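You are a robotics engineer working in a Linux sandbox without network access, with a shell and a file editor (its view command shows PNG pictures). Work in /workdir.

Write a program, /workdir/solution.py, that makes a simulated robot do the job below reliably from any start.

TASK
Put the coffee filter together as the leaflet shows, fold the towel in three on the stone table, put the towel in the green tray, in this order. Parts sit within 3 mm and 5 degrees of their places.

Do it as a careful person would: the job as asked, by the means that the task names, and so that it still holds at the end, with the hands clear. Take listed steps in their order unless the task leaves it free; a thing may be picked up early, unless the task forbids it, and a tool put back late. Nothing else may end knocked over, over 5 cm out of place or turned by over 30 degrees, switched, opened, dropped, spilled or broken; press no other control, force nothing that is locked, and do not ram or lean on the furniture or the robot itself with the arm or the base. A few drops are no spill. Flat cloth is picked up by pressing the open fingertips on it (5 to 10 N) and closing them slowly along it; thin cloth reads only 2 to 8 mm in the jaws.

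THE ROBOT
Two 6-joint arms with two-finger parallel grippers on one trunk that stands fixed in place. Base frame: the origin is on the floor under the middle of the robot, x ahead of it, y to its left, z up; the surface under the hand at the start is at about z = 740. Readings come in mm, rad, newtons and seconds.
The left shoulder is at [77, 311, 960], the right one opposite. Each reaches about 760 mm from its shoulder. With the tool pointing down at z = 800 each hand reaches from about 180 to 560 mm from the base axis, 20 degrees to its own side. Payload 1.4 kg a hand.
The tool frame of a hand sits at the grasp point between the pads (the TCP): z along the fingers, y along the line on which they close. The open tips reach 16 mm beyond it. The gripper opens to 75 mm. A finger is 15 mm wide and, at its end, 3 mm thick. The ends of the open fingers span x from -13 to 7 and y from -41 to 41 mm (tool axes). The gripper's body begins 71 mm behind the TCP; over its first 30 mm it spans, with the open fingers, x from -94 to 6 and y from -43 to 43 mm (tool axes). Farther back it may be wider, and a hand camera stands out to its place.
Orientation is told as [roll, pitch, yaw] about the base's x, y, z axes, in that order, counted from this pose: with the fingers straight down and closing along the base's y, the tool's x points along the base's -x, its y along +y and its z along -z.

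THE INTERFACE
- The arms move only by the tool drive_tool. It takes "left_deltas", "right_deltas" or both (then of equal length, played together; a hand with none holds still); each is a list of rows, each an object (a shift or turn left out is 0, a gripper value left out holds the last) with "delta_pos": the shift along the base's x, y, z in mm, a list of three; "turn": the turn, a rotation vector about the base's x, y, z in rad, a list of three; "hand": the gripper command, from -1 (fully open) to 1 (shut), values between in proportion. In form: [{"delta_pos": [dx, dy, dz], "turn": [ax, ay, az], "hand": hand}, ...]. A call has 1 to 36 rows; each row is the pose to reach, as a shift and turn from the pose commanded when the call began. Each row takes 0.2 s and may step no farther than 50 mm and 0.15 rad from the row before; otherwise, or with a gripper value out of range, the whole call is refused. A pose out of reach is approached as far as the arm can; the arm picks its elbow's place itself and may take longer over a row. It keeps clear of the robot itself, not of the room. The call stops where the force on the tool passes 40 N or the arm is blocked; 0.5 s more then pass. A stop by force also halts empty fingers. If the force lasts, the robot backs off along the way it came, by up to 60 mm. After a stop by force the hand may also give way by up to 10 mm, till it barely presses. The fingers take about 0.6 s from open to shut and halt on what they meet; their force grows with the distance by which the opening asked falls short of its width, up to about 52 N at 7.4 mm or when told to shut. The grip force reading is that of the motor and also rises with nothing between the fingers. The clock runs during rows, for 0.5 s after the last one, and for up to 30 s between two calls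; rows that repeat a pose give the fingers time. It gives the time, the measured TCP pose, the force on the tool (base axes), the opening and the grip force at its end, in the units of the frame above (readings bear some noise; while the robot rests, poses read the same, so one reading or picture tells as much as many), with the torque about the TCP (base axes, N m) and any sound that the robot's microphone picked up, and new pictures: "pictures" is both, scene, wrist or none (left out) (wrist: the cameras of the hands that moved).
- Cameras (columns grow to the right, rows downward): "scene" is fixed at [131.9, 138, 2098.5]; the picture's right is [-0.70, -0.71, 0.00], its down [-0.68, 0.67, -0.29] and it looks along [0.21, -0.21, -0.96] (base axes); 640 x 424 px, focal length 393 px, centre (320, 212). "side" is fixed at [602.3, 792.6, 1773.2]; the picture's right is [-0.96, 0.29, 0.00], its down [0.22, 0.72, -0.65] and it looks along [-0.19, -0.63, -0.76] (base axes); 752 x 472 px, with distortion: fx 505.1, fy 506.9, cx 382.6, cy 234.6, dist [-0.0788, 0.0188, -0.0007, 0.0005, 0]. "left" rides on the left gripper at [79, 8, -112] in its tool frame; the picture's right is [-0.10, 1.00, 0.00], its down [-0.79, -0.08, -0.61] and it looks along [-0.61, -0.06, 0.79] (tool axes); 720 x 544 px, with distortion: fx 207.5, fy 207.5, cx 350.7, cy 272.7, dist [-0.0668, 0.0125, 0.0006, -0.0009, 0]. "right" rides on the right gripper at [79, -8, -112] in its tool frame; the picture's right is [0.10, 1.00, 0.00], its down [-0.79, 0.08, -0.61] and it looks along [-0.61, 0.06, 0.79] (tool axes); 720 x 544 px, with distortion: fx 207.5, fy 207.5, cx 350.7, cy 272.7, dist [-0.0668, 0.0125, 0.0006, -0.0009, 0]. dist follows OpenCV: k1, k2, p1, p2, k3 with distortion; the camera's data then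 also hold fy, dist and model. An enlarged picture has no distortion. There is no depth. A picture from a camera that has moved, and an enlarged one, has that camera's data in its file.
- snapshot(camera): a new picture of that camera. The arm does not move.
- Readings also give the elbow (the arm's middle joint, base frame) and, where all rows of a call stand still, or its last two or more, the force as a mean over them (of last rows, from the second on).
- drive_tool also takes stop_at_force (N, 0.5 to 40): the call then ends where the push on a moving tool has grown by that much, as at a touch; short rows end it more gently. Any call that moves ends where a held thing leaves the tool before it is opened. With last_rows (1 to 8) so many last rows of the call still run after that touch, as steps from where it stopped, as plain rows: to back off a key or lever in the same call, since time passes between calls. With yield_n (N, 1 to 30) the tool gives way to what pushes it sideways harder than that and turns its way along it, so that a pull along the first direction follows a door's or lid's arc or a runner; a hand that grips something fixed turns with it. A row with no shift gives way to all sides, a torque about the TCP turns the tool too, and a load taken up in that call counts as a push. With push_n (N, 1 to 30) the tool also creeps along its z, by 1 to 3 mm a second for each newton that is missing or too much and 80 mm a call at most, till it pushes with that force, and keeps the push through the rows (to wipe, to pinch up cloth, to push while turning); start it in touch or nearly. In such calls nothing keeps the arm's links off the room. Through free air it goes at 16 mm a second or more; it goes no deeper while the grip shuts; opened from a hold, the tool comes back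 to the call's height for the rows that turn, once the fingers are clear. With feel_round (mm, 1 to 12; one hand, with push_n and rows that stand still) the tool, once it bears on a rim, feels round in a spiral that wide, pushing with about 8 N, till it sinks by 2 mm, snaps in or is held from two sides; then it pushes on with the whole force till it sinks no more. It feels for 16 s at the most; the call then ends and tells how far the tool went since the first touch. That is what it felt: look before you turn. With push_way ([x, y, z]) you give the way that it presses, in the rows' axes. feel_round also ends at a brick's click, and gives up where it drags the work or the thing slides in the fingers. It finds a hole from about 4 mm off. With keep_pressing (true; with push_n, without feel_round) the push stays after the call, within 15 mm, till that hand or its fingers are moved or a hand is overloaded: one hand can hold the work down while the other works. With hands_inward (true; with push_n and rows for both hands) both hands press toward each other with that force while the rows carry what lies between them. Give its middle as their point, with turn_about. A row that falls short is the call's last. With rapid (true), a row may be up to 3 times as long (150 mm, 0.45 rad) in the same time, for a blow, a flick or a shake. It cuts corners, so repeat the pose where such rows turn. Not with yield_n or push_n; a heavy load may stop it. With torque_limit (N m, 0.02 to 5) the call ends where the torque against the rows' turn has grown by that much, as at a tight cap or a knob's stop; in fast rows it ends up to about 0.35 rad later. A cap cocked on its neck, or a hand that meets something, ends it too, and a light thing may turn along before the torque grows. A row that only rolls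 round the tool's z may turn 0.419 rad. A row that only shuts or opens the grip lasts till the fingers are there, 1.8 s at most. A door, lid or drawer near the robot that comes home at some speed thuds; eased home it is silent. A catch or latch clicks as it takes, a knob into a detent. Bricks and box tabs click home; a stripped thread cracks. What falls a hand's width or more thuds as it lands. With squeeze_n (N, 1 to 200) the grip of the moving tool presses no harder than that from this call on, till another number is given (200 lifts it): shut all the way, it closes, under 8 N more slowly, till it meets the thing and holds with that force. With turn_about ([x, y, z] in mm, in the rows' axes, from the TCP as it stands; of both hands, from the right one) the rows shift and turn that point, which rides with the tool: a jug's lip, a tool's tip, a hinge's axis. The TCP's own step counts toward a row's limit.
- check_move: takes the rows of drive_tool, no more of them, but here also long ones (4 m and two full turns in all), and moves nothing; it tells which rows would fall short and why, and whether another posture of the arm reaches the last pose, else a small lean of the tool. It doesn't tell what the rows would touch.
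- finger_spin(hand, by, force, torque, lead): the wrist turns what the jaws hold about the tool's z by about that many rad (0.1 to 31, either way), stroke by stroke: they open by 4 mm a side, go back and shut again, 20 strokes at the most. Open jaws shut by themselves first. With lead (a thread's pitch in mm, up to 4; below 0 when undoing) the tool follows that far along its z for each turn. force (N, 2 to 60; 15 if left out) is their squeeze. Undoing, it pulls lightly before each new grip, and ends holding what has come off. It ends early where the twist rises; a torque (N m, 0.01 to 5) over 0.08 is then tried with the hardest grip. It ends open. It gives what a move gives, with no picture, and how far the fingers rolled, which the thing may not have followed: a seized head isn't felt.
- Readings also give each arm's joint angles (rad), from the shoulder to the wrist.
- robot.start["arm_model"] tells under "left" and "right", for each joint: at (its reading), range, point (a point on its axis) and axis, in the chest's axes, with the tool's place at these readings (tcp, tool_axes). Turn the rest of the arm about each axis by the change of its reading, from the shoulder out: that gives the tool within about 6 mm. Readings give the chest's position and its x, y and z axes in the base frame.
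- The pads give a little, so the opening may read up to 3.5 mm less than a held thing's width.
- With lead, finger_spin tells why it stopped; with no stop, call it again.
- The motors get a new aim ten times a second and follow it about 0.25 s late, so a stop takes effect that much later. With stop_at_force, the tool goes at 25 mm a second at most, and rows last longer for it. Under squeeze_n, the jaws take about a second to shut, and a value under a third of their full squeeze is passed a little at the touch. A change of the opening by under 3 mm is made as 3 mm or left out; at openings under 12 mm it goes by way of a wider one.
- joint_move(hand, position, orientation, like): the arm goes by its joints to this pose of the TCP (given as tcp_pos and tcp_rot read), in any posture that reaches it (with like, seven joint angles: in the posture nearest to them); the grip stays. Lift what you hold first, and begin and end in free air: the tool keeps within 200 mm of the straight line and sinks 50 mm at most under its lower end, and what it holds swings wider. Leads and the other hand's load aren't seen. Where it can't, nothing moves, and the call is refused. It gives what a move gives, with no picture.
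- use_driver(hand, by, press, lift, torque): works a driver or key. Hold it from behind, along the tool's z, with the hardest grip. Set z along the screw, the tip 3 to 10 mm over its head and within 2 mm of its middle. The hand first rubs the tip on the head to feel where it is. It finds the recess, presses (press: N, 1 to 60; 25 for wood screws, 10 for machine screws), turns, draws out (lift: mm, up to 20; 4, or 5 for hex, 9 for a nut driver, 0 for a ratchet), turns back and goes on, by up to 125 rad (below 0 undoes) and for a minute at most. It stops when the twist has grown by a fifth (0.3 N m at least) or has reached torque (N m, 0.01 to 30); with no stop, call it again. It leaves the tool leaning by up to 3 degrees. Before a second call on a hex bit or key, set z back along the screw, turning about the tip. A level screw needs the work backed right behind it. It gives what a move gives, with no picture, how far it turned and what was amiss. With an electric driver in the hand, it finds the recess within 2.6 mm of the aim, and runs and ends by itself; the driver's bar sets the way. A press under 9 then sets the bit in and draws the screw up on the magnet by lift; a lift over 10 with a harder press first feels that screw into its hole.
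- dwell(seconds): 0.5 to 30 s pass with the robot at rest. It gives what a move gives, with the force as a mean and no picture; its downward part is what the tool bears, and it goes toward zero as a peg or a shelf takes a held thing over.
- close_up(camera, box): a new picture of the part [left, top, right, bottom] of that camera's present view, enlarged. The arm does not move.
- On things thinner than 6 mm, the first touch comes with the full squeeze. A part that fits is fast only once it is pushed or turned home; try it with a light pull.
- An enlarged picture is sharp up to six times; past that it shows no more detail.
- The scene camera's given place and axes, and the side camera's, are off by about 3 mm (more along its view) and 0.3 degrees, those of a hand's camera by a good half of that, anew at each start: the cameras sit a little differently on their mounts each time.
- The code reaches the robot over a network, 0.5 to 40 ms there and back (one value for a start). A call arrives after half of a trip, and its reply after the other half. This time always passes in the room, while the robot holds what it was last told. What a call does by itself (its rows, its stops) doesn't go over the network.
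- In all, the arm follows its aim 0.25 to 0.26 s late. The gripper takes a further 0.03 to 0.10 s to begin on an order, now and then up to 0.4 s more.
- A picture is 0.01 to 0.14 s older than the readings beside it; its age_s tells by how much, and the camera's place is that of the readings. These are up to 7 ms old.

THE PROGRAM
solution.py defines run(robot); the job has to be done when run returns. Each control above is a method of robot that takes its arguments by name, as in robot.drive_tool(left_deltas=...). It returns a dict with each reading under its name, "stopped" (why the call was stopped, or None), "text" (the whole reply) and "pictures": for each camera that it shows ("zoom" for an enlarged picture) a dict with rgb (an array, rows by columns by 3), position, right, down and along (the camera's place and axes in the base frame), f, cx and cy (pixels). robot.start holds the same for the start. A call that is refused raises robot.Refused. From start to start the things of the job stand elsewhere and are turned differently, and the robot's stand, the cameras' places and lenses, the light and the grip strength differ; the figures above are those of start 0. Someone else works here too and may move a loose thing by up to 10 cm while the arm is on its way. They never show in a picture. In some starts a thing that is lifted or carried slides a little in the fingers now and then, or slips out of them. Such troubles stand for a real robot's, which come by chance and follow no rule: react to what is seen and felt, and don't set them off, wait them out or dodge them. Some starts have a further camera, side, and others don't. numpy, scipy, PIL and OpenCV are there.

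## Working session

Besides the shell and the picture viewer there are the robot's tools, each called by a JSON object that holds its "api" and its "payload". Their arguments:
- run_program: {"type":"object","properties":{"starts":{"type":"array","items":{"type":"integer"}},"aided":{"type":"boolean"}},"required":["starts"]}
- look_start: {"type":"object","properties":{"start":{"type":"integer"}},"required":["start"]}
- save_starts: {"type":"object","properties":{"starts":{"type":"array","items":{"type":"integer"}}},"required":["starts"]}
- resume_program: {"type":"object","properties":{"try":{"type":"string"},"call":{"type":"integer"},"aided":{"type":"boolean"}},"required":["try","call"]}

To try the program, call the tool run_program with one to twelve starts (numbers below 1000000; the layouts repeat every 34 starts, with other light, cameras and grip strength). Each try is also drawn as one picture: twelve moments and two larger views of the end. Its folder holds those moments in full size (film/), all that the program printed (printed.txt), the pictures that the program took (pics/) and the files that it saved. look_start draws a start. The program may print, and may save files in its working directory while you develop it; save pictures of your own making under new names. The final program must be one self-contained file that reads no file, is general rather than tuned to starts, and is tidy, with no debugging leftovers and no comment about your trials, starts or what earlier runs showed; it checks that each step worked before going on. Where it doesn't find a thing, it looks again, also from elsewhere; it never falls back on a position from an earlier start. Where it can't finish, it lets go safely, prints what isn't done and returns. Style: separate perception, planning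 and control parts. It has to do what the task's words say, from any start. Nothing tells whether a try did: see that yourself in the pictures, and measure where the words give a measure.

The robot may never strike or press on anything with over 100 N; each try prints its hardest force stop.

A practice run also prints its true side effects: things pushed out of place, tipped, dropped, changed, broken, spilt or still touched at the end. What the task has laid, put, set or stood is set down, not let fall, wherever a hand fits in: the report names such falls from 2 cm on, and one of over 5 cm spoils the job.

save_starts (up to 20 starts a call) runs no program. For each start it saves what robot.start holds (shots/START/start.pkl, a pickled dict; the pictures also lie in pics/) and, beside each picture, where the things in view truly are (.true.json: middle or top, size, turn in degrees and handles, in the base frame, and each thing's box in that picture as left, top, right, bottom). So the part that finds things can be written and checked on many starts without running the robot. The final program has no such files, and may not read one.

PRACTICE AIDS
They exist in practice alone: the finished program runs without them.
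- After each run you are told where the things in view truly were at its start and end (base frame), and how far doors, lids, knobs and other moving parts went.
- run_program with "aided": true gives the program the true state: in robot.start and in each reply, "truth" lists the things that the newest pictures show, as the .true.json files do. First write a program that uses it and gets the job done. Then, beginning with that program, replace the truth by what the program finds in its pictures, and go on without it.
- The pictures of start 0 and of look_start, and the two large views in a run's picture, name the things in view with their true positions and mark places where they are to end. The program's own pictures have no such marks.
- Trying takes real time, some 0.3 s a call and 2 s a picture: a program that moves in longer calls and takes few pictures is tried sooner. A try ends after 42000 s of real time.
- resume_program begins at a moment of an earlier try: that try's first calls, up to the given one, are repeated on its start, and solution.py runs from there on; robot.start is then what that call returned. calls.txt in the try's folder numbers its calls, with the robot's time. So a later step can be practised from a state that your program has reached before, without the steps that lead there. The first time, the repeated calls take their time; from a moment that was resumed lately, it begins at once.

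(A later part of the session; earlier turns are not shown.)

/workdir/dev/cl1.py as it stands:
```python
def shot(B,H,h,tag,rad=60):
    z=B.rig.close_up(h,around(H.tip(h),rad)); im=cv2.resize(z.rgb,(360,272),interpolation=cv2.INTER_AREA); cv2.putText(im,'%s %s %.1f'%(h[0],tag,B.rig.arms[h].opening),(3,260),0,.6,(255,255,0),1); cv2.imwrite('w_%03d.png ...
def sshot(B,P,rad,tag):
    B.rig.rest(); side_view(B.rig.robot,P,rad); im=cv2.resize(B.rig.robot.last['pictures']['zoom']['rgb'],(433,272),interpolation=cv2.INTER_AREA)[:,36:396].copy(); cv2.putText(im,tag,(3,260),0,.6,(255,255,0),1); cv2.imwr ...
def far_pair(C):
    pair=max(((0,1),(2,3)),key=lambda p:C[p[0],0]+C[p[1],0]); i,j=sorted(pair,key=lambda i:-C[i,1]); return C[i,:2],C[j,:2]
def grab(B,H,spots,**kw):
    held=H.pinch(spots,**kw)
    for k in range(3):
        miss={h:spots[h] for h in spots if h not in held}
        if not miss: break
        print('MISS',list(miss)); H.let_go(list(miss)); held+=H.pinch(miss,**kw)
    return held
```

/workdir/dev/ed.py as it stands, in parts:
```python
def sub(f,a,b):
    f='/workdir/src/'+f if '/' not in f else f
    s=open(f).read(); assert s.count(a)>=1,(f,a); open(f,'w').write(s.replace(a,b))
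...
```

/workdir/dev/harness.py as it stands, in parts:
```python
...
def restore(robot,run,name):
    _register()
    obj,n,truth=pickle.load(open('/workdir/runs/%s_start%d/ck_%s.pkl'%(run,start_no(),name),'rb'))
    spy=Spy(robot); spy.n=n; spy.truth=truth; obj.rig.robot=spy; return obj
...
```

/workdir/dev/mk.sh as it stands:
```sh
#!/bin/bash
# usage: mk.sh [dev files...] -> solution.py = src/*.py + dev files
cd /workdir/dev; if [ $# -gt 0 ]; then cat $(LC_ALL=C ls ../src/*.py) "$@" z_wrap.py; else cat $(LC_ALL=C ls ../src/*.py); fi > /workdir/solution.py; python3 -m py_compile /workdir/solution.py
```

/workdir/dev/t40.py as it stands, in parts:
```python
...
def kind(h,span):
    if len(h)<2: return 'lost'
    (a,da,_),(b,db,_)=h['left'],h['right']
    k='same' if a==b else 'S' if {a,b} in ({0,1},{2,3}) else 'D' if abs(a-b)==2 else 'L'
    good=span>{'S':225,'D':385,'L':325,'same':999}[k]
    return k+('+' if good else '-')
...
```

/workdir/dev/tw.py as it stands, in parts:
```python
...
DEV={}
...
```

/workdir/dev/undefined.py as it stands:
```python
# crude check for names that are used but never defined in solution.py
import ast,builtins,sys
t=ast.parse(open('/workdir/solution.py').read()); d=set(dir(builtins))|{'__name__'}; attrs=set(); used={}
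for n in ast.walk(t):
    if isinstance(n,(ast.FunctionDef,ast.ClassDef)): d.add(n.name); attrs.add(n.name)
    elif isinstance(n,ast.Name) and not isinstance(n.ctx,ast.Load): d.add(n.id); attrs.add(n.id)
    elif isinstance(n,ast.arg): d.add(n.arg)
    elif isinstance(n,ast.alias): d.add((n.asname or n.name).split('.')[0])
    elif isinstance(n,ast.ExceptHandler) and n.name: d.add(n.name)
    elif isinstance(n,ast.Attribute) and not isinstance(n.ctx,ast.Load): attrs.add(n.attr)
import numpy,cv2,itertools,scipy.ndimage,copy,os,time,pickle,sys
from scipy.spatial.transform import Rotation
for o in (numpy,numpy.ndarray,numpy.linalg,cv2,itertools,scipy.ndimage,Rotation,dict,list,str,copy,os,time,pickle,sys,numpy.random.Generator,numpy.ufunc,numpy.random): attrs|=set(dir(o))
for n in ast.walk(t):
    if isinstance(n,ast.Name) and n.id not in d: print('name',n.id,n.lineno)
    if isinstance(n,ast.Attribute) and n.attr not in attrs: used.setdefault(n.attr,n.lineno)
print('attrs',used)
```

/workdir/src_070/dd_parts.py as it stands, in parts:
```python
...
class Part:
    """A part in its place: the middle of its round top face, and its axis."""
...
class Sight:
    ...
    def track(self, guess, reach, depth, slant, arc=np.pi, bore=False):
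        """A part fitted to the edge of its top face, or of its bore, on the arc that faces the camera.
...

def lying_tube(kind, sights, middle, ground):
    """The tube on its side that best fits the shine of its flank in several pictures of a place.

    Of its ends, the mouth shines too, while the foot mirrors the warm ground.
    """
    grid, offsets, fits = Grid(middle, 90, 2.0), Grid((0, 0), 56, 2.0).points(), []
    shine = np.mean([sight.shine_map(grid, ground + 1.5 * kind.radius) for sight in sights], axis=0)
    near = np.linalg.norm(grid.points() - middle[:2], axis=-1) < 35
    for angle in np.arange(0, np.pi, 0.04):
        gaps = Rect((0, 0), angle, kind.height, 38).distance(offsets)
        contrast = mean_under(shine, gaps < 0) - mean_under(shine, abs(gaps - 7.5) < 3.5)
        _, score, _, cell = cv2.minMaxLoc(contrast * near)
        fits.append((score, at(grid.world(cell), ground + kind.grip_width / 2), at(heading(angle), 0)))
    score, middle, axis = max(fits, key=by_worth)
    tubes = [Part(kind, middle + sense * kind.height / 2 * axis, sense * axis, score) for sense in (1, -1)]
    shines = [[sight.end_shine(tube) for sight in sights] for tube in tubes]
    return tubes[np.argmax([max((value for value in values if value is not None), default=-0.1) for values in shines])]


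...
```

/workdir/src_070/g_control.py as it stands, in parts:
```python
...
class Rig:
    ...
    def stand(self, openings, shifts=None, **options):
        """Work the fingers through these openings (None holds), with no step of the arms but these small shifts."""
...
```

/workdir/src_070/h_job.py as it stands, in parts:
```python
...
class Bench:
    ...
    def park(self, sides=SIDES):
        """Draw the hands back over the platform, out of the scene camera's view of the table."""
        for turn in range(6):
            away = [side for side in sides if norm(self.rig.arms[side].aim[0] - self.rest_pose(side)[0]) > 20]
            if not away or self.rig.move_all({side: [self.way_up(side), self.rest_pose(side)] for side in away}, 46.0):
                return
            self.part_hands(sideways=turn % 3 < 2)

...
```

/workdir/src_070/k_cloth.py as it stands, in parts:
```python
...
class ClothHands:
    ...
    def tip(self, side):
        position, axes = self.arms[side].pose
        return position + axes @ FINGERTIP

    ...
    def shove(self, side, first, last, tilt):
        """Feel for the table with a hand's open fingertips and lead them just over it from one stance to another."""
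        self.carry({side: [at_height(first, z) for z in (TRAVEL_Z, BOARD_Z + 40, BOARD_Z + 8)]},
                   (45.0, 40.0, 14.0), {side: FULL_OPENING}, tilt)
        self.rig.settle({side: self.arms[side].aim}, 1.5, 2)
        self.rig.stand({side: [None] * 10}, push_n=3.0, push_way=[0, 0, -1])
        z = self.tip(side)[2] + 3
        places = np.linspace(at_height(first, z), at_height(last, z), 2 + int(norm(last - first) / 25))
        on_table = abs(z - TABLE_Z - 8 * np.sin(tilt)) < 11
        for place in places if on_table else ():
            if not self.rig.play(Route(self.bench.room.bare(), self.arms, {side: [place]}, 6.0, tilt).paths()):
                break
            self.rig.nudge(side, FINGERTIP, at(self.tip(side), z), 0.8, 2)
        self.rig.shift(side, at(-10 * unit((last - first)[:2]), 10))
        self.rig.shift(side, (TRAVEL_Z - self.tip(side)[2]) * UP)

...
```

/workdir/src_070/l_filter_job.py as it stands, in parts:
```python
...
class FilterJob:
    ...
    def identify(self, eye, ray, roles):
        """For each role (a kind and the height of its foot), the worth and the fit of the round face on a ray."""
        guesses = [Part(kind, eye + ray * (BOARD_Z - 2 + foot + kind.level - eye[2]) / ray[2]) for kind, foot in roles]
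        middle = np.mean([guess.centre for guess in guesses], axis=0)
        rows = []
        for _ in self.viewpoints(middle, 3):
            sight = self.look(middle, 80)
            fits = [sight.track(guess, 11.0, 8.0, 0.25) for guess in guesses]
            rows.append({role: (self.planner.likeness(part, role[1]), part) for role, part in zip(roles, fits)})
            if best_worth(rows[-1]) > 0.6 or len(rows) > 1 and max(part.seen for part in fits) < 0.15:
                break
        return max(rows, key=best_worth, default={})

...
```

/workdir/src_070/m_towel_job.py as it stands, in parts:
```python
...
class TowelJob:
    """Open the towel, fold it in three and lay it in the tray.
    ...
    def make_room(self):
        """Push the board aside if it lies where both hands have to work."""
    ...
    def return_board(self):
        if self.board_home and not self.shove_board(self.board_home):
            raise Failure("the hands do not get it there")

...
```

```bash
cd /workdir; awk '/^#20[5-9] /,/^SHOVE/' runs/070_start320/log.txt | cut -c1-130 | head -40; awk '/^#35[3-9] /,/^SHOVE/' runs/070_start184/log.txt | cut -c1-130 | head -32; cat src/f_plan.py
```

```text
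#206 t=201/271 r[9] [182.6, -328.8, 1039.7] F[-0.8, -0.2, -1.9] op 38.0 
#207 t=201/272 l[1] [175.6, 328.2, 1028.3] F[-0.1, 0.1, -0.6] op 75.1 
CHECKPOINT filter 207
LANE None
#211 t=208/284 r[14] [334.6, -127.3, 775.6] F[-1.0, -0.6, 0.2] op 74.9 
#212 t=208/285 r[1] [331.5, -137.7, 775.3] F[1.0, -0.4, -2.5] op 74.9 
#213 t=209/286 r[1] [330.5, -137.2, 775.6] F[2.6, 1.5, -1.7] op 74.9 
#214 t=212/288 r[10] [332.3, -135.2, 765.6] F[-0.5, 0.4, 1.5] op 74.9 {'push_n': 3.0, 'push_way': [0, 0, -1]}
#215 t=212/289 r[1] [332.3, -134.2, 767.3] F[-0.3, 0.5, -1.3] op 74.9 
#217 t=214/291 r[1] [333.3, -133.3, 768.6] F[-1.1, 0.3, -1.7] op 74.9 
#219 t=217/294 r[5] [349.8, -117.2, 767.7] F[-2.1, -1.6, 1.0] op 74.9 
#221 t=219/300 r[5] [366.6, -103.7, 768.3] F[-3.7, -1.8, 2.6] op 74.9 
#223 t=222/305 r[5] [389.3, -84.2, 771.1] F[-2.4, -2.8, -0.4] op 74.9 
#225 t=224/307 r[1] [388.2, -85.5, 768.9] F[-1.8, -1.0, 0.8] op 74.9 
#227 t=226/310 r[1] [388.6, -84.6, 769.1] F[-2.8, -2.3, 0.8] op 74.9 
#228 t=227/313 r[4] [408.2, -68.0, 770.0] F[-2.6, -1.2, 1.4] op 74.9 
#230 t=229/315 r[1] [407.6, -68.6, 768.9] F[-3.7, -1.6, 3.4] op 74.9 
#232 t=230/319 r[1] [407.6, -67.6, 769.9] F[0.4, -0.2, -0.9] op 74.9 
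#233 t=232/320 r[4] [424.8, -52.4, 770.5] F[-4.0, -2.8, 1.2] op 74.9 
#235 t=234/322 r[1] [424.2, -52.1, 769.7] F[-3.9, -2.2, 2.1] op 74.9 
#237 t=235/324 r[1] [424.5, -52.6, 769.9] F[2.5, 1.2, 1.9] op 74.9 
#238 t=237/326 r[4] [443.7, -36.1, 769.7] F[-3.1, -2.1, 2.0] op 74.9 
#240 t=239/331 r[5] [460.2, -22.6, 771.6] F[-3.2, -3.8, 2.1] op 74.9 
#242 t=241/333 r[1] [459.6, -23.4, 770.5] F[-3.7, -1.6, 1.3] op 74.9 
#244 t=243/335 r[1] [461.1, -21.7, 771.7] F[-4.3, -2.8, 1.4] op 74.9 
#245 t=244/336 r[5] [478.7, -5.2, 770.8] F[-4.2, -3.4, 0.7] op 74.9 
#247 t=246/338 r[1] [479.5, -5.3, 771.3] F[-2.8, -1.4, 1.3] op 74.9 
#249 t=248/340 r[1] [480.0, -3.6, 772.7] F[-4.6, -3.1, 1.1] op 74.9 
#250 t=250/341 r[5] [495.5, 10.3, 769.0] F[-3.5, -3.4, 1.0] op 74.9 
#252 t=251/344 r[1] [494.5, 8.2, 770.5] F[2.9, 2.4, -0.8] op 74.9 
#254 t=253/345 r[1] [493.4, 8.3, 771.1] F[6.0, 3.0, -2.0] op 74.9 
#255 t=255/347 r[5] [518.4, 28.5, 774.9] F[-5.5, -4.0, -0.2] op 74.9 
#257 t=257/349 r[1] [518.0, 28.2, 773.1] F[-3.8, -3.0, 1.1] op 74.9 
#259 t=259/351 r[2] [513.2, 21.8, 782.1] F[6.1, 4.3, -1.2] op 74.9 
#260 t=263/355 r[18] [511.9, 21.0, 961.0] F[4.1, 2.8, 0.8] op 74.9 
#261 t=266/359 r[14] [178.2, -333.1, 1039.0] F[-2.1, -0.4, -1.9] op 74.9 
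SHOVE #210-263 right [[326, -139], [515, 18]] tilt 0.35 ([426.0, -105.0], -135.0, [-118, -25], 873.0) -> ([427.0, -104.0], -135.0,
#353 t=367/473 l[1] [173.5, 327.4, 1032.6] F[-0.8, -0.1, 0.3] op 74.9 
CHECKPOINT filter 353
LANE None
#356 t=372/481 r[15] [334.2, -144.6, 773.1] F[0.8, 0.4, 2.2] op 74.9 
#357 t=373/482 r[1] [339.7, -146.1, 772.5] F[-1.3, -1.2, 0.4] op 74.9 
#358 t=374/483 r[1] [338.4, -144.1, 772.4] F[0.3, -0.2, 1.8] op 74.9 
#359 t=376/485 r[10] [336.6, -144.6, 760.3] F[-0.2, -0.9, 2.8] op 74.9 {'push_n': 3.0, 'push_way': [0, 0, -1]}
#360 t=377/486 r[1] [341.9, -143.7, 764.9] F[0.1, 0.1, -1.8] op 74.9 
#362 t=379/489 r[5] [352.0, -130.9, 762.5] F[-2.1, -2.1, 0.9] op 74.9 
#364 t=382/496 r[5] [373.6, -112.1, 763.5] F[-2.8, -3.0, 2.9] op 74.9 
#366 t=384/502 r[5] [391.7, -96.7, 763.1] F[-4.0, -3.6, 3.7] op 74.9 
#368 t=387/507 r[5] [410.4, -76.5, 764.6] F[-3.9, -2.7, 2.3] op 74.9 
#370 t=389/511 r[1] [410.2, -76.5, 764.2] F[0.3, -0.6, 6.7] op 74.9 
#372 t=391/516 r[4] [420.1, -66.6, 763.8] F[-5.6, -5.7, 9.8] op 74.9 
#374 t=394/521 r[5] [446.4, -40.9, 764.4] F[-5.7, -5.2, 7.2] op 74.9 
#376 t=396/528 r[5] [467.2, -26.1, 765.2] F[-5.8, -4.4, 3.9] op 74.9 
#378 t=399/536 r[5] [483.9, -12.7, 765.4] F[-5.2, -4.3, 4.9] op 74.9 
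#380 t=401/542 r[5] [501.1, 10.5, 766.3] F[-5.8, -3.7, 4.9] op 74.9 
#382 t=403/546 r[1] [501.1, 10.6, 766.0] F[-5.6, -4.2, 6.2] op 74.9 
#384 t=405/549 r[1] [501.2, 10.4, 765.7] F[-6.6, -4.6, 7.4] op 74.9 
#385 t=406/552 r[4] [506.8, 14.8, 764.9] F[-8.5, -6.2, 10.4] op 74.9 
#387 t=408/557 r[2] [509.6, 13.2, 768.7] F[4.1, 2.7, 0.8] op 74.9 
#388 t=412/563 r[19] [514.5, 15.5, 958.0] F[0.1, -0.9, -1.1] op 74.9 
#389 t=415/566 r[12] [177.4, -334.0, 1035.3] F[-1.0, -0.8, -1.0] op 74.9 
SHOVE #355-391 right [[335, -144], [517, 20]] tilt 0.35 ([426.0, -105.0], -135.0, [-118, -26], 873.0) -> ([579.0, 34.0], -139.0, [


# ======================================================================== planning: ways for the hands

CAMERA = np.array([79.0, 0.0, -112.0])
HAND_BALLS = np.array([(-3, 0, 5), (-25, 0, -30), (-42, 0, -114), CAMERA, (-44, 0, -150), (-44, 0, -200),
                       (-44, 0, -240)], float)
BALL_RADII = np.array([30, 35, 65, 28, 42, 45, 45, 40, 40, 40, 40, 42], float)
SHADE_RADII = np.r_[BALL_RADII[:len(HAND_BALLS)], 60, 58, 55, 48, 42, 45, 45, 55, 70, 82]
TRAVEL_Z = 935.0


def arm_balls(arm, position, axes):
    """The middles of the balls that cover the hand, its camera and the forearm."""
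    hand = position[..., None, :] + np.swapaxes(axes @ HAND_BALLS.T, -1, -2)
    return np.concatenate([hand, arm.kinematics.forearm(position, axes)], axis=-2)


def arm_gap(arms, poses):
    """The least gap between the arms in these poses; an arm without poses stays where it is."""
    left, right = (arm_balls(arms[side], *poses.get(side, arms[side].aim)) for side in SIDES)
    gaps = np.linalg.norm(left[..., None, :] - right[..., None, :, :], axis=-1) - BALL_RADII - BALL_RADII[:, None]
    return np.nanmin(gaps)


def behind_robot(arms, eye, xy):
    """Which points on the table these arms and their platform hide from an eye."""
    rays = at(xy, TABLE_Z) - eye
    hidden = platform_space(eye + rays * max(eye[2] - 850, 0) / (eye[2] - TABLE_Z)) < 0
    rays /= np.linalg.norm(rays, axis=-1, keepdims=True)
    for arm in arms:
        upper_arm = np.linspace(*arm.kinematics.chain(arm.angles)[2][1:3], 5)
        for ball, radius in zip(np.r_[arm_balls(arm, *arm.pose), upper_arm] - eye, SHADE_RADII):
            hidden |= rays @ ball > np.sqrt(ball @ ball - radius ** 2)
    return hidden


def outside(*excesses):
    """The distance from a box, given by how far a point lies beyond each of its faces."""
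    excess = np.array(np.broadcast_arrays(*excesses))
    return np.linalg.norm(np.maximum(excess, 0), axis=0) + np.minimum(excess.max(axis=0), 0)


def platform_space(xy):
    """How far points on the table are from being under the robot's platform."""
    return outside(xy[..., 0] - 160, abs(xy[..., 1]) - 425)


def table_frame(tray, board):
    """The part of the table that may be used. The tray and the board stand side by side along its front edge."""
    frame = Rect((tray.middle + board.middle) / 2, angle_of(board.middle - tray.middle) - np.pi / 2, 0, 0)
    return Rect(frame.point(65, 0), frame.angle, 500, norm(board.middle - tray.middle) + 500)


class Room:
    """The space on and over the table. Posts are what stands up from it: x, y, radius and top."""

    def __init__(self, table, tray, board, posts):
        self.table, self.tray, self.board, self.posts = table, tray, board, list(posts)

    def bare(self):
        return Room(self.table, self.tray, self.board, [])

    def with_board(self, board):
        """The room after the board, with what stands on it, has gone to another place."""
        return Room(self.table, self.tray, board,
                    [(*board.point(*self.board.local(post)), *post[2:]) if self.board.distance(post) < 0 else post
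                     for post in self.posts])

    def floor_space(self, xy):
        """How far points on the table are from its bounds and from all that stands on it."""
        return np.min([-self.table.distance(xy), self.tray.distance(xy), self.board.distance(xy),
                       self.post_space(xy)], axis=0)

    def finger_space(self, xy):
        """The same for a fingertip, which may also go into the tray but keeps wider of its rim."""
        return np.min([32 - self.table.distance(xy), abs(self.tray.distance(xy) + 2) - 12, self.board.distance(xy),
                       self.post_space(xy)], axis=0)

    def tray_space(self, xy):
        """The same for the rim of the tray, which may go farther back beside the leaflet."""
        along, across = np.moveaxis(self.table.local(xy), -1, 0)
        return np.min([along + 305, 400 - along, self.table.width / 2 + 25 - abs(across),
                       outside(280 - along, -60 - across), self.board.distance(xy), self.post_space(xy) - 10], axis=0)

    def post_space(self, xy):
        return np.min([np.linalg.norm(xy[..., :2] - post[:2], axis=-1) - post[2] for post in self.posts], axis=0)

    def ball_space(self, arm, balls):
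        """The least gap between an arm's balls and the table, leaflet, walls, platform, arms' stands and posts.

        A hand that reaches across the robot's middle turns its broad side to the platform.
        """
        x, y, z = np.moveaxis(balls, -1, 0)
        along, across = np.moveaxis(self.table.local(balls), -1, 0)
        gaps = [z - TABLE_Z + 1000 * (np.arange(len(BALL_RADII)) < 2), outside(265 - along, -90 - across, z - 1020),
                470 - along, across + self.table.width / 2 + 15,
                outside(x - 150 - 13 * (arm.sign * y < -40), abs(y) - 420, z - 850)]
        stands = [(*arm.kinematics.base, 62.0, 1000.0), (*arm.kinematics.base * [1, -1], 112.0, 1000.0)]
        for px, py, radius, top in self.posts + stands:
            gaps.append(outside(np.hypot(x - px, y - py) - radius, z - top))
        return np.min(np.min(gaps, axis=0) - BALL_RADII, axis=-1)


def stance(xy, z, yaw, roll=0.0):
    """Where the fingertips are, and how the hand is turned and rolled; its tilt is left to the planner."""
    return np.array([xy[0], xy[1], z, yaw, roll], float)


def at_height(place, z):
    """A stance over or under another."""
    return np.r_[place[:2], z, place[3:]]


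def cheapest_chain(costs, change):
    """The choices, one for each stage, with the least sum of their costs and of those of each change of choice."""
    total, links = costs[0], []
    for cost in costs[1:]:
        links.append(np.argmin(total + change, axis=1))
        total = np.min(total + change, axis=1) + cost
    chosen = [int(total.argmin())]
    for link in links[::-1]:
        chosen.insert(0, link[chosen[0]])
    return chosen


class Route:
    """Tool poses that take the fingertips of one or both hands, in step, through their stances.

    lack is the most by which a pose falls short of room or reach. With an endless step only the
    stances themselves are judged.
    """

    TILTS = np.arange(-0.5, 1.31, 0.05)
    MARGIN = 14.0

    def __init__(self, room, arms, ways, step=45.0, best_tilt=0.1):
        self.room, self.arms, self.best_tilt = room, arms, best_tilt
        rows, first_tilts = {}, {}
        for side in ways:
            position, axes = arms[side].aim
            roll, pitch, yaw = angles_of(axes)
            rows[side], first_tilts[side] = [np.r_[position + axes @ FINGERTIP, yaw, roll]], -pitch
        for goals, size in zip(zip(*ways.values()), np.broadcast_to(step, len(next(iter(ways.values()))))):
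            moves = [goal - rows[side][-1] for side, goal in zip(ways, goals)]
            count = int(np.ceil(max(max(norm(move[:3]) / size, 375 * norm(move[3:]) / size, 0.5) for move in moves)))
            for side, move in zip(ways, moves):
                rows[side] += [rows[side][-1] + move * (i + 1) / count for i in range(count)]
        self.poses, self.tilts, self.lack = {}, {}, 0.0
        for side in ways:
            self.choose_tilts(side, np.array(rows[side][1:]), first_tilts[side], 1000 / np.max(step))
        self.arm_gap = arm_gap(arms, self.poses)
        self.lack = max(self.lack, min(self.MARGIN + 3, arm_gap(arms, {}) - 3) - self.arm_gap)

    def choose_tilts(self, side, stances, first, stiffness):
        """The smoothest outward tilts near the best one with which the arm reaches the stances and keeps clear."""
        arm = self.arms[side]
        axes = attitude(stances[:, 4:], -self.TILTS, stances[:, 3:4])
        positions = stances[:, None, :3] - axes @ FINGERTIP
        lack = np.nan_to_num(np.maximum(self.MARGIN - self.room.ball_space(arm, arm_balls(arm, positions, axes)), 0))
        lack += 3.0 * ~arm.reaches(positions, axes) + 100.0 * ~arm.reaches(positions, axes, 0.0)
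        change = stiffness * (self.TILTS[:, None] - self.TILTS) ** 2
        costs = [stiffness * (self.TILTS - first) ** 2, *(10 * lack + abs(self.TILTS - self.best_tilt))]
        chosen = cheapest_chain(costs, change)[1:]
        index = np.arange(len(stances)), np.array(chosen)
        self.poses[side], self.tilts[side] = (positions[index], axes[index]), self.TILTS[chosen]
        self.lack = max(self.lack, float(lack[index].max()))

    def paths(self, openings=None):
        return {side: [(p, r, openings and openings[side]) for p, r in zip(*poses)]
                for side, poses in self.poses.items()}
```

```bash
cd /workdir/dev; cat > /tmp/p.py <<'E'
from ed import *
sub('k_cloth.py','''self.rig.stand({side: [None] * 10}, push_n=3.0, push_way=[0, 0, -1])
        z = self.tip(side)[2] + 3''','''self.rig.stand({side: [None] * 24}, push_n=4.0, push_way=[0, 0, -1])
        z = self.tip(side)[2] + 4''')
sub('l_filter_job.py','''            fits = [sight.track(guess, 11.0, 8.0, 0.25) for guess in guesses]
''','''            fits = sight.track_as(guesses)
''')
sub('dd_parts.py','''

def lying_tube(''','''
    def track_as(self, guesses):
        """Fits of one round face from rough guesses of several kinds. The best one also counts for kinds of its size."""
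        fits = [self.track(guess, 11.0, 8.0, 0.25) for guess in guesses]
        best = max(fits, key=lambda part: part.seen)
        return [Part(part.kind, best.centre, best.axis, best.seen)
                if part.seen < 0.5 < best.seen and part.kind.radius == best.kind.radius else part for part in fits]


def lying_tube(''')
E
PYTHONPATH=.:$PYTHONPATH python3 /tmp/p.py; sed -n 150,175p ../src/l_filter_job.py; cat ../src/fa_plan_filter.py
```

```text
        top = [(self.TOPS[built], self.TOPS[built].seat)] if built else []
        return [(kind, 0.0) for kind in self.ORDER[built:]] + top

    def survey(self):
        """Find the loose parts and the stack, on which the next part may have come to lie, or which may be down."""
        states = [self.built, self.built + 1, 0] if self.built > 1 else [0, 2] if self.built else [0]
        roles, rows = list(dict.fromkeys(role for built in states for role in self.roles(built))), []
        for eye, rays in self.sightings():
            for identify, doubt in ((self.identify, 0.3), (self.identify_fallen, 0.6)):
                for ray in rays:
                    known = [row for row in rows if best_part(row).shines_on(eye, ray)]
                    if all(best_worth(row) < doubt and not best_part(row).lies for row in known):
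                        found = identify(eye, ray, roles)
                        if best_worth(found) > 0.3:
                            rows = [row for row in rows if not any(row is other for other in known)] + [found]
                        if self.adopt(states[0], rows):
                            return
                if any(self.adopt(built, rows) for built in states[1:]):
                    return
        raise Failure("a part of the filter is not to be found")

    def adopt(self, built, rows):
        """Take it that so many parts are in place, if the faces found bear that out."""
        roles = self.roles(built)
        choices = [[row[role] for row, role in zip(order, roles)] for order in itertools.permutations(rows, len(roles))]
        best = max(choices, key=lambda choice: sum(map(by_worth, choice)), default=None)


# ======================================================================== planning: the filter

PAD = np.array([-2.0, 0.0, 9.0])
CLEARANCE = 35.0
PLATFORM_X, PLATFORM_Z = 175.0, 858.0


def jaw_width(kind):
    return min(kind.grip_width + 22, FULL_OPENING)


def slips(held):
    """Where a part, given in the tool's frame, may be after it has slid or swung between the pads."""
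    slides = np.arange(0, held.kind.height - held.kind.grip_level + 4, 7)
    for slide, swing in itertools.product(slides, (0, -0.25, 0.25, -0.5, 0.5)):
        turn = rotation([0, swing, 0])
        yield held.moved(turn, PAD - turn @ (PAD + slide * held.axis))


def is_firm(held):
    """Whether a part, given in the tool's frame, still lies deep enough between the pads."""
    kind = held.kind
    return (PAD - held.point(kind.grip_level)) @ held.axis < min(kind.height - kind.grip_level + 0.5, 9)


def post_gap(points, posts):
    """The distance of points from the posts and from the robot's platform."""
    x, y, z = np.moveaxis(points, -1, 0)
    gaps = [outside(np.hypot(x - px, y - py) - radius, z - top) for px, py, radius, top in posts]
    return np.min(gaps + [outside(x - PLATFORM_X, z - PLATFORM_Z)], axis=0)


def hand_gap(position, axes, opening, posts):
    """The least gap round a hand with its jaws at this opening."""
    half = opening / 2
    balls = np.array([(-3, half + 1, 9, 8), (-5, half + 2, -10, 11), (-10, half + 2, -38, 17), (-22, half + 2, -22, 12),
                      (-45, half + 2, -48, 16), (-20, 25, -88, 24), (-72, 25, -88, 24), (-42, 0, -125, 62),
                      (*CAMERA, 28)])
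    balls = np.r_[balls, balls * [1, -1, 1, 1]]
    middles = position[..., None, :] + np.swapaxes(axes @ balls[:, :3].T, -1, -2)
    return np.min(post_gap(middles, posts) - balls[:, 3], axis=-1)


def in_sight(position, axes, point, posts):
    """Whether the camera of a hand in this pose has a free view of a point."""
    eye = position + axes @ CAMERA
    ray = point + (eye - point)[..., None, :] * np.linspace(0.1, 0.9, 17)[:, None]
    return post_gap(ray, [post for post in posts if norm(point[:2] - post[:2]) > 20]).min(axis=-1) > 3


class FilterPlanner:
    """Chooses the cup's site, and how the hand is turned to take and to set each part."""

    TILTS = np.arange(-0.6, 1.21, 0.1)[:, None]
    TURNS = np.linspace(-1.8, 1.8, 19)

    def __init__(self, room, arms):
        self.room, self.arms = room, arms
        self.arm = min(arms.values(), key=lambda arm: norm(arm.kinematics.base - room.board.middle))

    @property
    def board(self):
        return self.room.board

    def freedom(self, kind, grips, axes, others):
        """For each attitude, the room round a hand with its pads at these points; -inf where it has none."""
        worth, posts = [], [other.post() for other in others]
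        for grip in grips:
            position = grip - axes @ PAD
            space = np.nan_to_num(self.room.ball_space(self.arm, arm_balls(self.arm, position, axes)))
            room = np.minimum(hand_gap(position, axes, jaw_width(kind), posts), space - 3)
            worth.append(np.where(self.arm.reaches(position, axes) & (room > 0), np.minimum(room, 12), -np.inf))
        return np.min(worth, axis=0)

    def holds(self, part, others, lift, most_tilt=np.inf):
        """Hand attitudes on a part, by tilt and turn, and the worth of each from its seat up to lift."""
        yaws = self.arm.kinematics.bearing(part.centre) + self.TURNS
        axes = turn_onto(UP, part.axis) @ attitude(0.0, -np.minimum(self.TILTS, most_tilt), yaws)
        grips = [part.point(part.kind.grip_level + level) for level in (0.0, lift)]
        watched = in_sight(grips[1] - axes @ PAD, axes, part.centre, [other.post() for other in others])
        return axes, (self.freedom(part.kind, grips, axes, others) + 6 * watched
                      - 20 * abs(self.TILTS - 0.3) - 2 * abs(self.TURNS))

    def grasps(self, part, goal, others):
        """Pairs of attitudes in which the hand takes a part and sets it in its goal, the best first.

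        A part that only an outstretched hand can take is set down leaning a little, to keep the wrist off the table.
        """
        under = [other for other in others if norm((other.centre - goal.centre)[:2]) < 20]
        entry = max([other.point(other.kind.height)[2] - goal.point(0)[2] for other in under] + [0.0])
        take, take_worth = self.holds(part, others, CLEARANCE)
        give, give_worth = self.holds(goal, [other for other in others if other not in under], entry + CLEARANCE, 0.9)
        worth = take_worth + give_worth.max(axis=1, keepdims=True)
        if under:
            worth[(self.TILTS[:, 0] < 0.15) | (self.TILTS[:, 0] > (0.75 if part.kind is CHAMBER else 0.55))] = -np.inf
        order = zip(*np.unravel_index(np.argsort(-worth, axis=None), worth.shape))
        return [(take[i, j], give[i, give_worth[i].argmax()]) for i, j in order if np.isfinite(worth[i, j])]

    def rightings(self, part, others):
        """Moves that stand a fallen part up, the best first, then those that lay it across the arm's reach for that.

        A move gives the attitudes in which the hand takes the part and sets it down, and where the pads then are.
        """
        kind, kinematics, moves = part.kind, self.arm.kinematics, []
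        grip, tilts, turns = part.point(kind.grip_level), np.arange(-1.0, 1.01, 0.1)[:, None], np.linspace(-1.4, 1.4, 5)
        take_turns = wrap(angle_of(part.axis) + [0, np.pi] - kinematics.bearing(grip))
        takes = attitude(0.0, -tilts, kinematics.bearing(grip) + take_turns)
        take_worth = self.freedom(kind, [grip + rise * UP for rise in (0, 40, 80)], takes, others) - 6 * abs(tilts)
        tipping = np.arctan2(kind.radius, kind.grip_level)
        levels = kind.radius * np.sin(part.tilt), max(kind.grip_level, 20), kind.grip_level + 60
        for spot in [spot for spot in self.spots(part, others) if self.board.distance(spot.centre) < -32][::8]:
            gives = attitude(0.0, -tilts, kinematics.bearing(spot.centre) + turns)
            laid, stood = (self.freedom(kind, map(spot.point, levels[first:]), gives, others) - 6 * abs(tilts)
                           - abs(norm(spot.centre[:2] - kinematics.base) - 350) / 15 for first in (0, 1))
            for i, j in np.argwhere(np.isfinite(take_worth) & (abs(take_turns) < 2.0)):
                lean = np.arccos(np.clip(gives[..., 2, :] @ (part.axis @ takes[i, j]), -1, 1))
                across = (abs(lean - part.tilt) < 0.05) & (abs(turns) > 1.3)
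                worth = np.select([lean < 0.72 * tipping, across], [stood - 22 * lean / tipping, laid - 100], -np.inf)
                worth += take_worth[i, j] - 4 * abs(turns - take_turns[j])
                best = np.unravel_index(worth.argmax(), worth.shape)
                height = max(kind.grip_level * np.cos(lean[best]), 0) + kind.radius * np.sin(lean[best])
                moves.append((worth[best], takes[i, j], gives[best], spot.point(height)))
        return [move[1:] for move in sorted(moves, key=by_worth, reverse=True) if np.isfinite(move[0])]

    def pushes(self, part, others):
        """Strokes with which both fingertips push a hemmed-in part into the open, the best first.

        A stroke gives the hand's attitude and the first and the last place of the pads.
        """
        (*middle, radius, _), kinematics, strokes = part.post(), self.arm.kinematics, []
        rolls = np.array([0.0, -0.35, 0.35])[:, None, None]
        axes = attitude(rolls, -self.TILTS, kinematics.bearing(middle) + self.TURNS).reshape(-1, 3, 3)
        for way, length in itertools.product(heading(np.arange(16) * np.pi / 8), (45, 75)):
            first, last, goal = middle + np.outer([-radius - 16, length - radius, length], way)
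            first, last = (at(xy, max(map(self.ground, (first, middle, last))) + 15) for xy in (first, last))
            room = np.minimum(self.freedom(PLUNGER, first + np.outer([0, 40, 80], UP), axes, others + [part]),
                              self.freedom(PLUNGER, [(first + last) / 2, last, last + 60 * UP], axes, others))
            worth = np.where(abs(axes[:, :2, 1] @ way) < 0.25, 2 * room - 30 * axes[:, 2, 2], -np.inf)
            gain = (min(post_gap(at(goal, BOARD_Z), [other.post() for other in others]), 85)
                    - max(abs(norm(goal - kinematics.base) - 370) - 60, 0))
            blocked = self.board.distance(middle) > 0 and self.board.distance(goal) < radius
            if np.isfinite(worth.max()) and not blocked and self.room.table.distance(goal) < -radius:
                strokes.append((worth.max() + gain, axes[worth.argmax()], first, last))
        return [stroke[1:] for stroke in sorted(strokes, key=by_worth, reverse=True)]

    def ground(self, xy):
        return BOARD_Z if self.board.distance(xy) < 0 else TABLE_Z

    def standing(self, kind, xy):
        return Part(kind, at(xy, self.ground(xy) + kind.level))

    def likeness(self, part, foot):
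        """How well a fit shows, and how well its height suits a part with its foot so high over the ground."""
        ground = part.point(0) - foot * UP
        on_board = (part.tilt < 0.07 or foot) and self.board.distance(ground) < 3
        error = part.lowest - foot - (BOARD_Z if on_board else TABLE_Z)
        return part.seen - (error / 12) ** 2 - (part.tilt > 0.5)

    def stands_firm(self, cup):
        """Whether the cup stands level and clear of the board's edge, even if it is nudged outward."""
        outward = heading(self.arm.kinematics.bearing(cup.centre))
        edges = self.board.distance(cup.point(0)[:2] + np.outer([0, 10], outward))
        return cup.tilt < 0.06 and (edges.max() < -14 or edges.min() > 30)

    def can_build(self, cup, others):
        """Whether the hand can set the other parts on the cup where it stands, and see its rim meanwhile."""
        tilts, bearing = abs(self.TILTS[:, 0] - 0.35) < 0.2, self.arm.kinematics.bearing(cup.centre)
        near_rim = cup.centre - at(CUP.radius * heading(bearing), 0)
        return (self.stands_firm(cup) and in_sight(cup.centre + 70 * UP, attitude(0.0, -0.4, bearing), near_rim, [])
                and all(np.isfinite(self.holds(seated(kind, cup), others, CLEARANCE + 25)[1][tilts]).any()
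                        for kind in (CHAMBER, LID)))

    def drawback(self, cup):
        """How far a site is from the arm's steadiest reach, and how much it is in the towel's way.

        A robot at a slant to the table has to push the board aside, which needs the stack at its near end.
        """
        xy, table = cup.point(0)[:2], self.room.table
        along, across = table.local(xy) - table.local(self.board.middle)
        if abs(table.angle) > 0.6:
            return max(along + 105, 0) + 2 * max(across + 10, 0)
        return max(abs(norm(xy - self.arm.kinematics.base) - 360) - 50, 0) + max(-across, 0)

    def spots(self, part, others):
        """A part as it would stand on the free spots of the board, the nearest or, for the cup, the best first."""
        def cost(spot):
            site = 8 * self.drawback(spot) - 2 * min(-self.board.distance(spot.centre), 35) if part.kind is CUP else 0
            return site + norm((spot.point(0) - part.point(0))[:2])

        spots = [self.standing(part.kind, xy) for xy in self.board.point(*np.mgrid[-125:126:8, -40:41:8].reshape(2, -1))
                 if all(norm(xy - other.post()[:2]) > other.post()[2] + part.post()[2] + 15 for other in others)]
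        return sorted(spots, key=cost)

    def look_routes(self, point, z, others):
        """Routes to poses from which the hand's camera looks down on a point at a slant, from several sides."""
        bearing, posts = self.arm.kinematics.bearing(point), [other.post() for other in others]
        for turn in (0, 0.8, -0.8, 1.5, -1.5):
            for back in (10, 60, -30, 110):
                way = [stance(point[:2] - back * heading(bearing + turn), z, bearing + turn)]
                route = Route(self.room, self.arms, {self.arm.side: way}, 45.0, 0.25)
                if route.lack <= 0 and in_sight(*(poses[-1] for poses in route.poses[self.arm.side]), point, posts):
                    yield route
                    break


def seated(kind, cup):
    """A part of this kind in its place on the cup."""
    return Part(kind, cup.point(kind.seat + kind.level), cup.axis)
```

```bash
cd /workdir; cat src/e_towel.py; cat dev/e20.py
```

```text
# ======================================================================== perception: the towel

STRIPE_INSET, FIRST_LINES = 21.5, (52.0, 57.5)


def towel_pattern(a, b, first):
    """The towel's redness a mm in from a long edge and b mm in from a short one, given the first cross line."""
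    lines = np.maximum(soft((4 - abs(wrap(a - 20, 40))) / 4), soft((4 - abs(wrap(b - first, 40))) / 4) * (b > 30))
    stripe = soft((7.5 - abs(b - STRIPE_INSET)) / 4)
    return np.maximum(0.52 * lines, stripe) * soft(a / 4) * soft(b / 4)


def redness(view, points, table=None):
    """How red the picture is at a map of points 1.5 mm apart, and the broad red faces, such as wood, left out of it."""
    colours = Colours(view, table, 1.0)
    red = sample((colours.red + 0.4 * colours.blue) * soft((colours.relative[..., 0] - 0.25) / 0.15),
                 view.pixels(points))
    wood = cv2.dilate(cv2.morphologyEx((red > 0.14).astype(np.uint8), cv2.MORPH_OPEN, disc(15)), disc(4))
    return np.where(wood, 0, red).astype(np.float32), wood > 0


def towel_mask(red, hidden=False):
    """The patch of a redness map that the towel's lines cover; hidden parts may join its pieces."""
    lines = cv2.morphologyEx((red > 0.3).astype(np.uint8), cv2.MORPH_OPEN, np.ones((2, 2), np.uint8))
    closed = cv2.morphologyEx(np.pad(lines, 25), cv2.MORPH_CLOSE, disc(19))[25:-25, 25:-25] > 0
    pieces = [blob & closed for blob in blobs(closed | hidden)] + [closed & False]
    return ndimage.binary_fill_holes(max(pieces, key=lambda piece: red[piece].sum()))


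def find_towel(view, middle, table, ignore):
    """The middle and the radius of the towel in a picture that may blur its lines, or None."""
    points = Grid(middle, 520, 1.5).points()
    points = points[towel_mask(1.8 * redness(view, at(points, TABLE_Z + 2), table)[0] * ~ignore(points))]
    if len(points) < 1500:
        return None
    middle, radius = cv2.minEnclosingCircle(points.astype(np.float32))
    return np.array(middle), radius


def hang_length(view, tip, table):
    """How far the towel hangs below the fingertips, in a picture from the side."""
    aside, drop = np.meshgrid(np.arange(-120, 121, 1.5), np.arange(0, 500, 1.5))
    points = at(tip[:2] + aside[..., None] * left_of(unit((tip - view.position)[:2])), tip[2] - drop)
    return float(drop[towel_mask(redness(view, points, table)[0])].max(initial=0))


def steps_from(mask, cell):
    """For each cell of a mask, the length in cells of the way to it from one of them."""
    steps, reached = np.zeros(mask.shape), np.zeros(mask.shape, np.uint8)
    reached[cell] = 1
    kernels = [cv2.getStructuringElement(shape, (3, 3)) for shape in (cv2.MORPH_CROSS, cv2.MORPH_RECT)]
    for count in itertools.count(1):
        grown = cv2.dilate(reached, kernels[count % 2]) & mask
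        if np.array_equal(grown, reached):
            return steps
        steps[grown > reached], reached = count, grown


class Edge:
    """A place on the towel's outline, with the way out of the cloth there.

    breadth tells how blunt the outline is. At the end of a stripe, corner tells how well the pattern fits
    that of a flat corner, body is the way from the short edge into the cloth, and cover is how far the table
    beyond it is hidden.
    """

    def __init__(self, point, outward, breadth=55.0, corner=0.0, body=None, layers=1):
        self.point, self.outward, self.breadth, self.layers = np.array(point, float), unit(outward), breadth, layers
        self.corner, self.body, self.cover = corner, body, 0.0

    @property
    def flat(self):
        return self.corner > 0.66


class Stripe:
    """A visible piece of a dark stripe: its middle line, its ends on the outline, and the hidden lengths beyond it.

    An end next to something that hides the table counts only if it looks like a corner, and of a short stripe
    only the freer one does.
    """

    def __init__(self, line, ends):
        self.line, self.middle = line, line.mean(axis=0)
        self.direction = np.linalg.svd(line - self.middle, full_matrices=False)[2][0]
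        along = np.sort((line - self.middle) @ self.direction)
        self.span, self.length, self.gap = along[[0, -1]], float(np.ptp(along)), float(np.diff(along).max())
        self.bend = float(np.percentile(abs((line - self.middle) @ left_of(self.direction)), 90))
        self.corners = [end for end in ends if end.corner > 0.8 or not end.cover]
        self.ends = [end for end in self.corners if self.length > 215 or end.cover == min(e.cover for e in ends)]
        self.hidden = [max(end.cover, 75) for end in ends if end not in self.ends]

    def is_whole(self):
        """Whether it runs straight across the towel, as far as it can be seen."""
        return (self.ends and len(self.ends + self.hidden) == 2 and self.bend < 16
                and max(215 - sum(self.hidden), 70) < self.length < TOWEL_WIDTH + 20)


def joined(stripes):
    """The stripes that two pieces make up, as where an arm hides the middle."""
    for a, b in itertools.combinations(stripes, 2):
        apart = unit(a.middle - b.middle)
        ends = [end for stripe, way in ((a, apart), (b, -apart)) for end in stripe.corners if end.outward @ way > 0.95]
        if len(ends) == 2:
            yield Stripe(np.r_[a.line, b.line], ends)


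class Hem:
    """A short edge that lies straight: a frame in its middle that points out of the cloth, and its visible corners.

    flaw is how much of its length is missing, as where a corner is turned over.
    """

    def __init__(self, stripe, cloth):
        outward = left_of(stripe.direction) * np.sign(left_of(stripe.direction) @ (stripe.middle - cloth.middle))
        frame = Rect(stripe.middle + STRIPE_INSET * outward, angle_of(outward), 0, 0)
        along, across = frame.local(cloth.points).T
        self.overhang, self.corners, sides, self.flaw = float(along.max()), {}, [], 0.0
        for end in stripe.ends:
            sign = np.sign(end.outward @ frame.across)
            sides.append(sign * np.max(sign * across[abs(along + 72) < 30], initial=0))
            self.flaw += max(sign * (sides[-1] - frame.local(end.point)[1]) - 4, 0) + 10 * (not end.flat)
            self.corners[SIDES[int(sign < 0)]] = Edge(end.point, sign * frame.across, 55.0, end.corner, -outward)
        if len(sides) == 1:
            sides.append(sides[0] - np.sign(sides[0]) * TOWEL_WIDTH)
        self.flaw += max(TOWEL_WIDTH - 12 - np.ptp(sides), 0)
        self.frame = Rect(frame.point(0, np.mean(sides)), frame.angle, 0, np.ptp(sides))


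class Cloth:
    """The towel as a picture shows it, mapped onto the table.

    ignore and hidden tell for points on the table where the towel cannot lie, and where it cannot be seen.
    """

    def __init__(self, view, middle, half, table, ignore, hidden):
        self.grid = Grid(middle, half, 1.5)
        points = self.grid.points()
        (red, wood), ignored = redness(view, at(points, TABLE_Z + 2), table), ignore(points)
        self.red, self.hidden = red * ~ignored, hidden(points) | ~view.sees(at(points, TABLE_Z), 3)
        self.mask = towel_mask(self.red, self.hidden)
        self.hidden |= wood & (cv2.dilate(ignored.astype(np.uint8), disc(12)) == 0)
        self.points, self.area = points[self.mask], self.mask.sum() * self.grid.step ** 2
        self.stripes, self.corners, self.tips, self.hems = [], [], [], []
        if self.area > 3000:
            self.middle = self.points.mean(axis=0)
            self.stripes = [self.stripe_along(line) for line in self.dark_lines()]
            self.corners = [end for stripe in self.stripes for end in stripe.corners if end.flat or end.breadth < 60]
            self.stripes = list(joined(self.stripes)) + self.stripes
            self.hems = [Hem(stripe, self) for stripe in self.stripes if stripe.is_whole()]
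            self.tips = self.outline_tips()

    def is_whole(self):
        """Whether all of the outline is in view."""
        unseen = np.pad(self.hidden[1:-1, 1:-1], 1, constant_values=True)
        return not (cv2.dilate(self.mask.astype(np.uint8), disc(6)) & unseen).any()

    def fold_flaw(self):
        """By how many mm the outline and the upper stripe miss those of the towel folded in three."""
        box, flaws = self.box(), [np.inf]
        for stripe in self.stripes:
            ends = abs(box.local(stripe.middle + np.outer(stripe.span, stripe.direction)))
            misses = np.linalg.norm(ends - [box.length / 2 - 6, box.width / 2 - STRIPE_INSET], axis=1)
            flaws.append(max(misses.max() - 6, (stripe.gap - 20) / 3, (box.length - stripe.length) / 2 - 12))
        return max(box.length - TOWEL_WIDTH - 6, 2 * (TOWEL_WIDTH - 5 - box.length), abs(box.width - THIRD) - 2,
                   box.width - self.area / box.length - 10, min(flaws))

    def breadth_toward(self, direction):
        """How broad the towel's end is that points this way."""
        along = self.points @ direction
        return np.ptp(self.points[along > along.max() - 60] @ left_of(direction)) if self.tips else 0.0

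    def box(self):
        """The smallest rectangle round the towel."""
        middle, size, angle = cv2.minAreaRect(self.points.astype(np.float32))
        return Rect(middle, np.radians(angle) + np.pi / 2 * (size[1] > size[0]), max(size), min(size))

    def values(self, image, xy):
        xy = np.asarray(xy, float)
        return sample(image.astype(np.float32), self.grid.cells(xy.reshape(-1, xy.shape[-2], 2))).reshape(xy.shape[:-1])

    def dark_lines(self):
        """The middle line of each visible piece of the dark stripes."""
        dark = cv2.morphologyEx((self.mask & (self.red > 0.76)).astype(np.uint8), cv2.MORPH_OPEN, disc(1))
        for piece in blobs(dark):
            window = ndimage.find_objects(piece.astype(int))[0]
            mask, xy = piece[window].astype(np.uint8), self.grid.points()[window]
            if mask.sum() * self.grid.step ** 2 < 220:
                break
            steps = steps_from(mask, tuple(np.argwhere(mask)[0]))
            steps = steps_from(mask, np.unravel_index(steps.argmax(), steps.shape)) // 4
            line = np.array([xy[(steps == k) & (mask > 0)].mean(axis=0) for k in range(int(steps.max()) + 1)])
            if len(line) >= 6:
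                yield line[2:-2]
            else:
                middle = xy[mask > 0].mean(axis=0)
                yield middle + np.outer([-1, 1], np.linalg.svd(xy[mask > 0] - middle, full_matrices=False)[2][0])

    def stripe_along(self, line):
        points, ends = [line], []
        for path in (line, line[::-1]):
            outward = unit(path[0] - path[min(8, len(path) - 1)])
            ray = path[0] + np.outer(np.arange(160), outward)
            dark, rim = np.argmax(self.values(self.red, ray) < 0.55), np.argmin(self.values(self.mask, ray) > 0.5)
            points.append(ray[[dark]])
            if rim - dark < (75 if len(line) > 25 else 25):
                ends.append(self.corner_at(ray[dark if rim - dark < 8 else rim - 2], outward))
                if self.values(self.hidden, ray[:rim + 20]).any():
                    ends[-1].cover = self.values(self.hidden, ray[dark:]).sum()
        return Stripe(np.concatenate(points), ends)

    def near(self, point):
        """The cloth round a point, and how broad it is there."""
        points = self.points[np.linalg.norm(self.points - point, axis=1) < 45]
        return points, len(points) * self.grid.step ** 2 / 45

    def pattern_fit(self, point, outward, size):
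        """How well a square of this size fits a corner's pattern, with the stripe ending at the point.

        Also gives the side of the stripe on which the cloth then lies.
        """
        a, b = (v.ravel() for v in np.meshgrid(np.arange(3.0, size, 2.5), np.r_[3:11:2.5, 33:size:2.5]))
        patterns = np.array([unit(red - red.mean()) for red in (towel_pattern(a, b, first) for first in FIRST_LINES)])
        poses = list(itertools.product((1, -1), np.arange(-0.2, 0.21, 3.5 / size), (-4, -2, 0, 2, 4), (-2, 0, 2)))
        hand, turn, inward, aside = np.array(poses, float).T[..., None]
        out = heading(angle_of(outward) + turn)
        xy = point - out * (a + inward)[..., None] + left_of(out) * (hand * (b - STRIPE_INSET + aside))[..., None]
        red = np.minimum(self.values(self.red, xy), 0.6)
        red -= red.mean(axis=1, keepdims=True)
        scores = (red @ patterns.T).max(axis=1) / (np.linalg.norm(red, axis=1) + 0.2)
        return float(scores.max()), left_of(outward) * hand[scores.argmax(), 0]

    def corner_at(self, point, outward):
        return Edge(point, outward, max(self.near(point)[1], 40), *self.pattern_fit(point, outward, 68))

    def uncovered(self, corner):
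        """How far the pattern runs on from a corner unbroken by another layer, from 0 to 1."""
        return self.pattern_fit(corner.point, corner.outward, 130)[0]

    def corner_near(self, point):
        """The corner that was seen at this point before, or None."""
        corners = [end for stripe in self.stripes for end in stripe.corners
                   if norm(end.point - point) < (70 if end in self.corners else 35)]
        return max(corners, key=lambda edge: edge.corner - norm(edge.point - point) / 200, default=None)

    def tip(self, direction):
        """The place that stands out farthest this way: a flat corner if one lies there."""
        point = self.points[np.argmax(self.points @ direction)]
        corners = [edge for edge in self.corners if edge.flat and norm(edge.point - point) < 42]
        if corners:
            return max(corners, key=lambda edge: edge.corner)
        points, breadth = self.near(point)
        return Edge(point, point - points.mean(axis=0), breadth)

    def outline_tips(self):
        """The places that stand out farthest, all round, as far as they are in plain view."""
        tips = []
        for tip in map(self.tip, heading(np.arange(16) * np.pi / 8)):
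            in_view = tip.flat or not self.values(self.hidden, tip.point + 15 * heading(np.arange(8) * np.pi / 4)).any()
            if in_view and all(norm(tip.point - other.point) > 35 for other in tips):
                tips.append(tip)
        return tips
_FI,_TI,_job=FilterJob.__init__,TowelJob.__init__,run
def dev_fi(self,B): checkpoint(B,B.rig,'cal'); _FI(self,B); FD['J']=self
def dev_ti(self,B):
    note(FD['J'],'END'); B.park(); checkpoint(B,B.rig,'filter'); DEV['limit']=B.rig.robot.t+LIMIT; DEV['t0']=B.rig.robot.t; DEV['J']=self; _TI(self,B)
FilterJob.__init__,TowelJob.__init__=dev_fi,dev_ti
_fpd=FilterJob.put_down
def dev_fpd(self):
    if sys.exc_info()[1]: print('FILTERFAIL',sys.exc_info()[1])
    _fpd(self)
FilterJob.put_down=dev_fpd
LIMIT=1600
def run(robot):
    spy=Spy(robot); _job(spy); print('DONE t%d towel %d'%(spy.t,spy.t-DEV.get('t0',0)))
```

```bash
cd /workdir/dev; cat > e43.py <<'E'
def run(robot):
    B=restore(robot,'070','filter'); rig=B.rig; rig.still=False; DEV['limit']=rig.robot.t+1500
    J=DEV['J']=TowelJob(B)
    try: J.make_room(); J.return_board()
    except (Failure,SystemError) as e: print('EXC',e)
    B.park(); print('DONE',rig.robot.t)
E
./mk.sh harness.py cl0.py cl1.py tw.py e43.py; python3 undefined.py; awk 'length>120{print FILENAME": "FNR}' ../src/*.py
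```

```text
name draw_cloth 3273
attrs {'co_name': 3360, 'ModuleType': 3209, 'f_code': 3360, 'mid': 3244, 'dwell': 1904, 'drive_tool': 1960, 'format_exc': 3390, 'check_move': 2030, 'snapshot': 2049, 'extract_tb': 3319}
../src/dd_parts.py: 141
```

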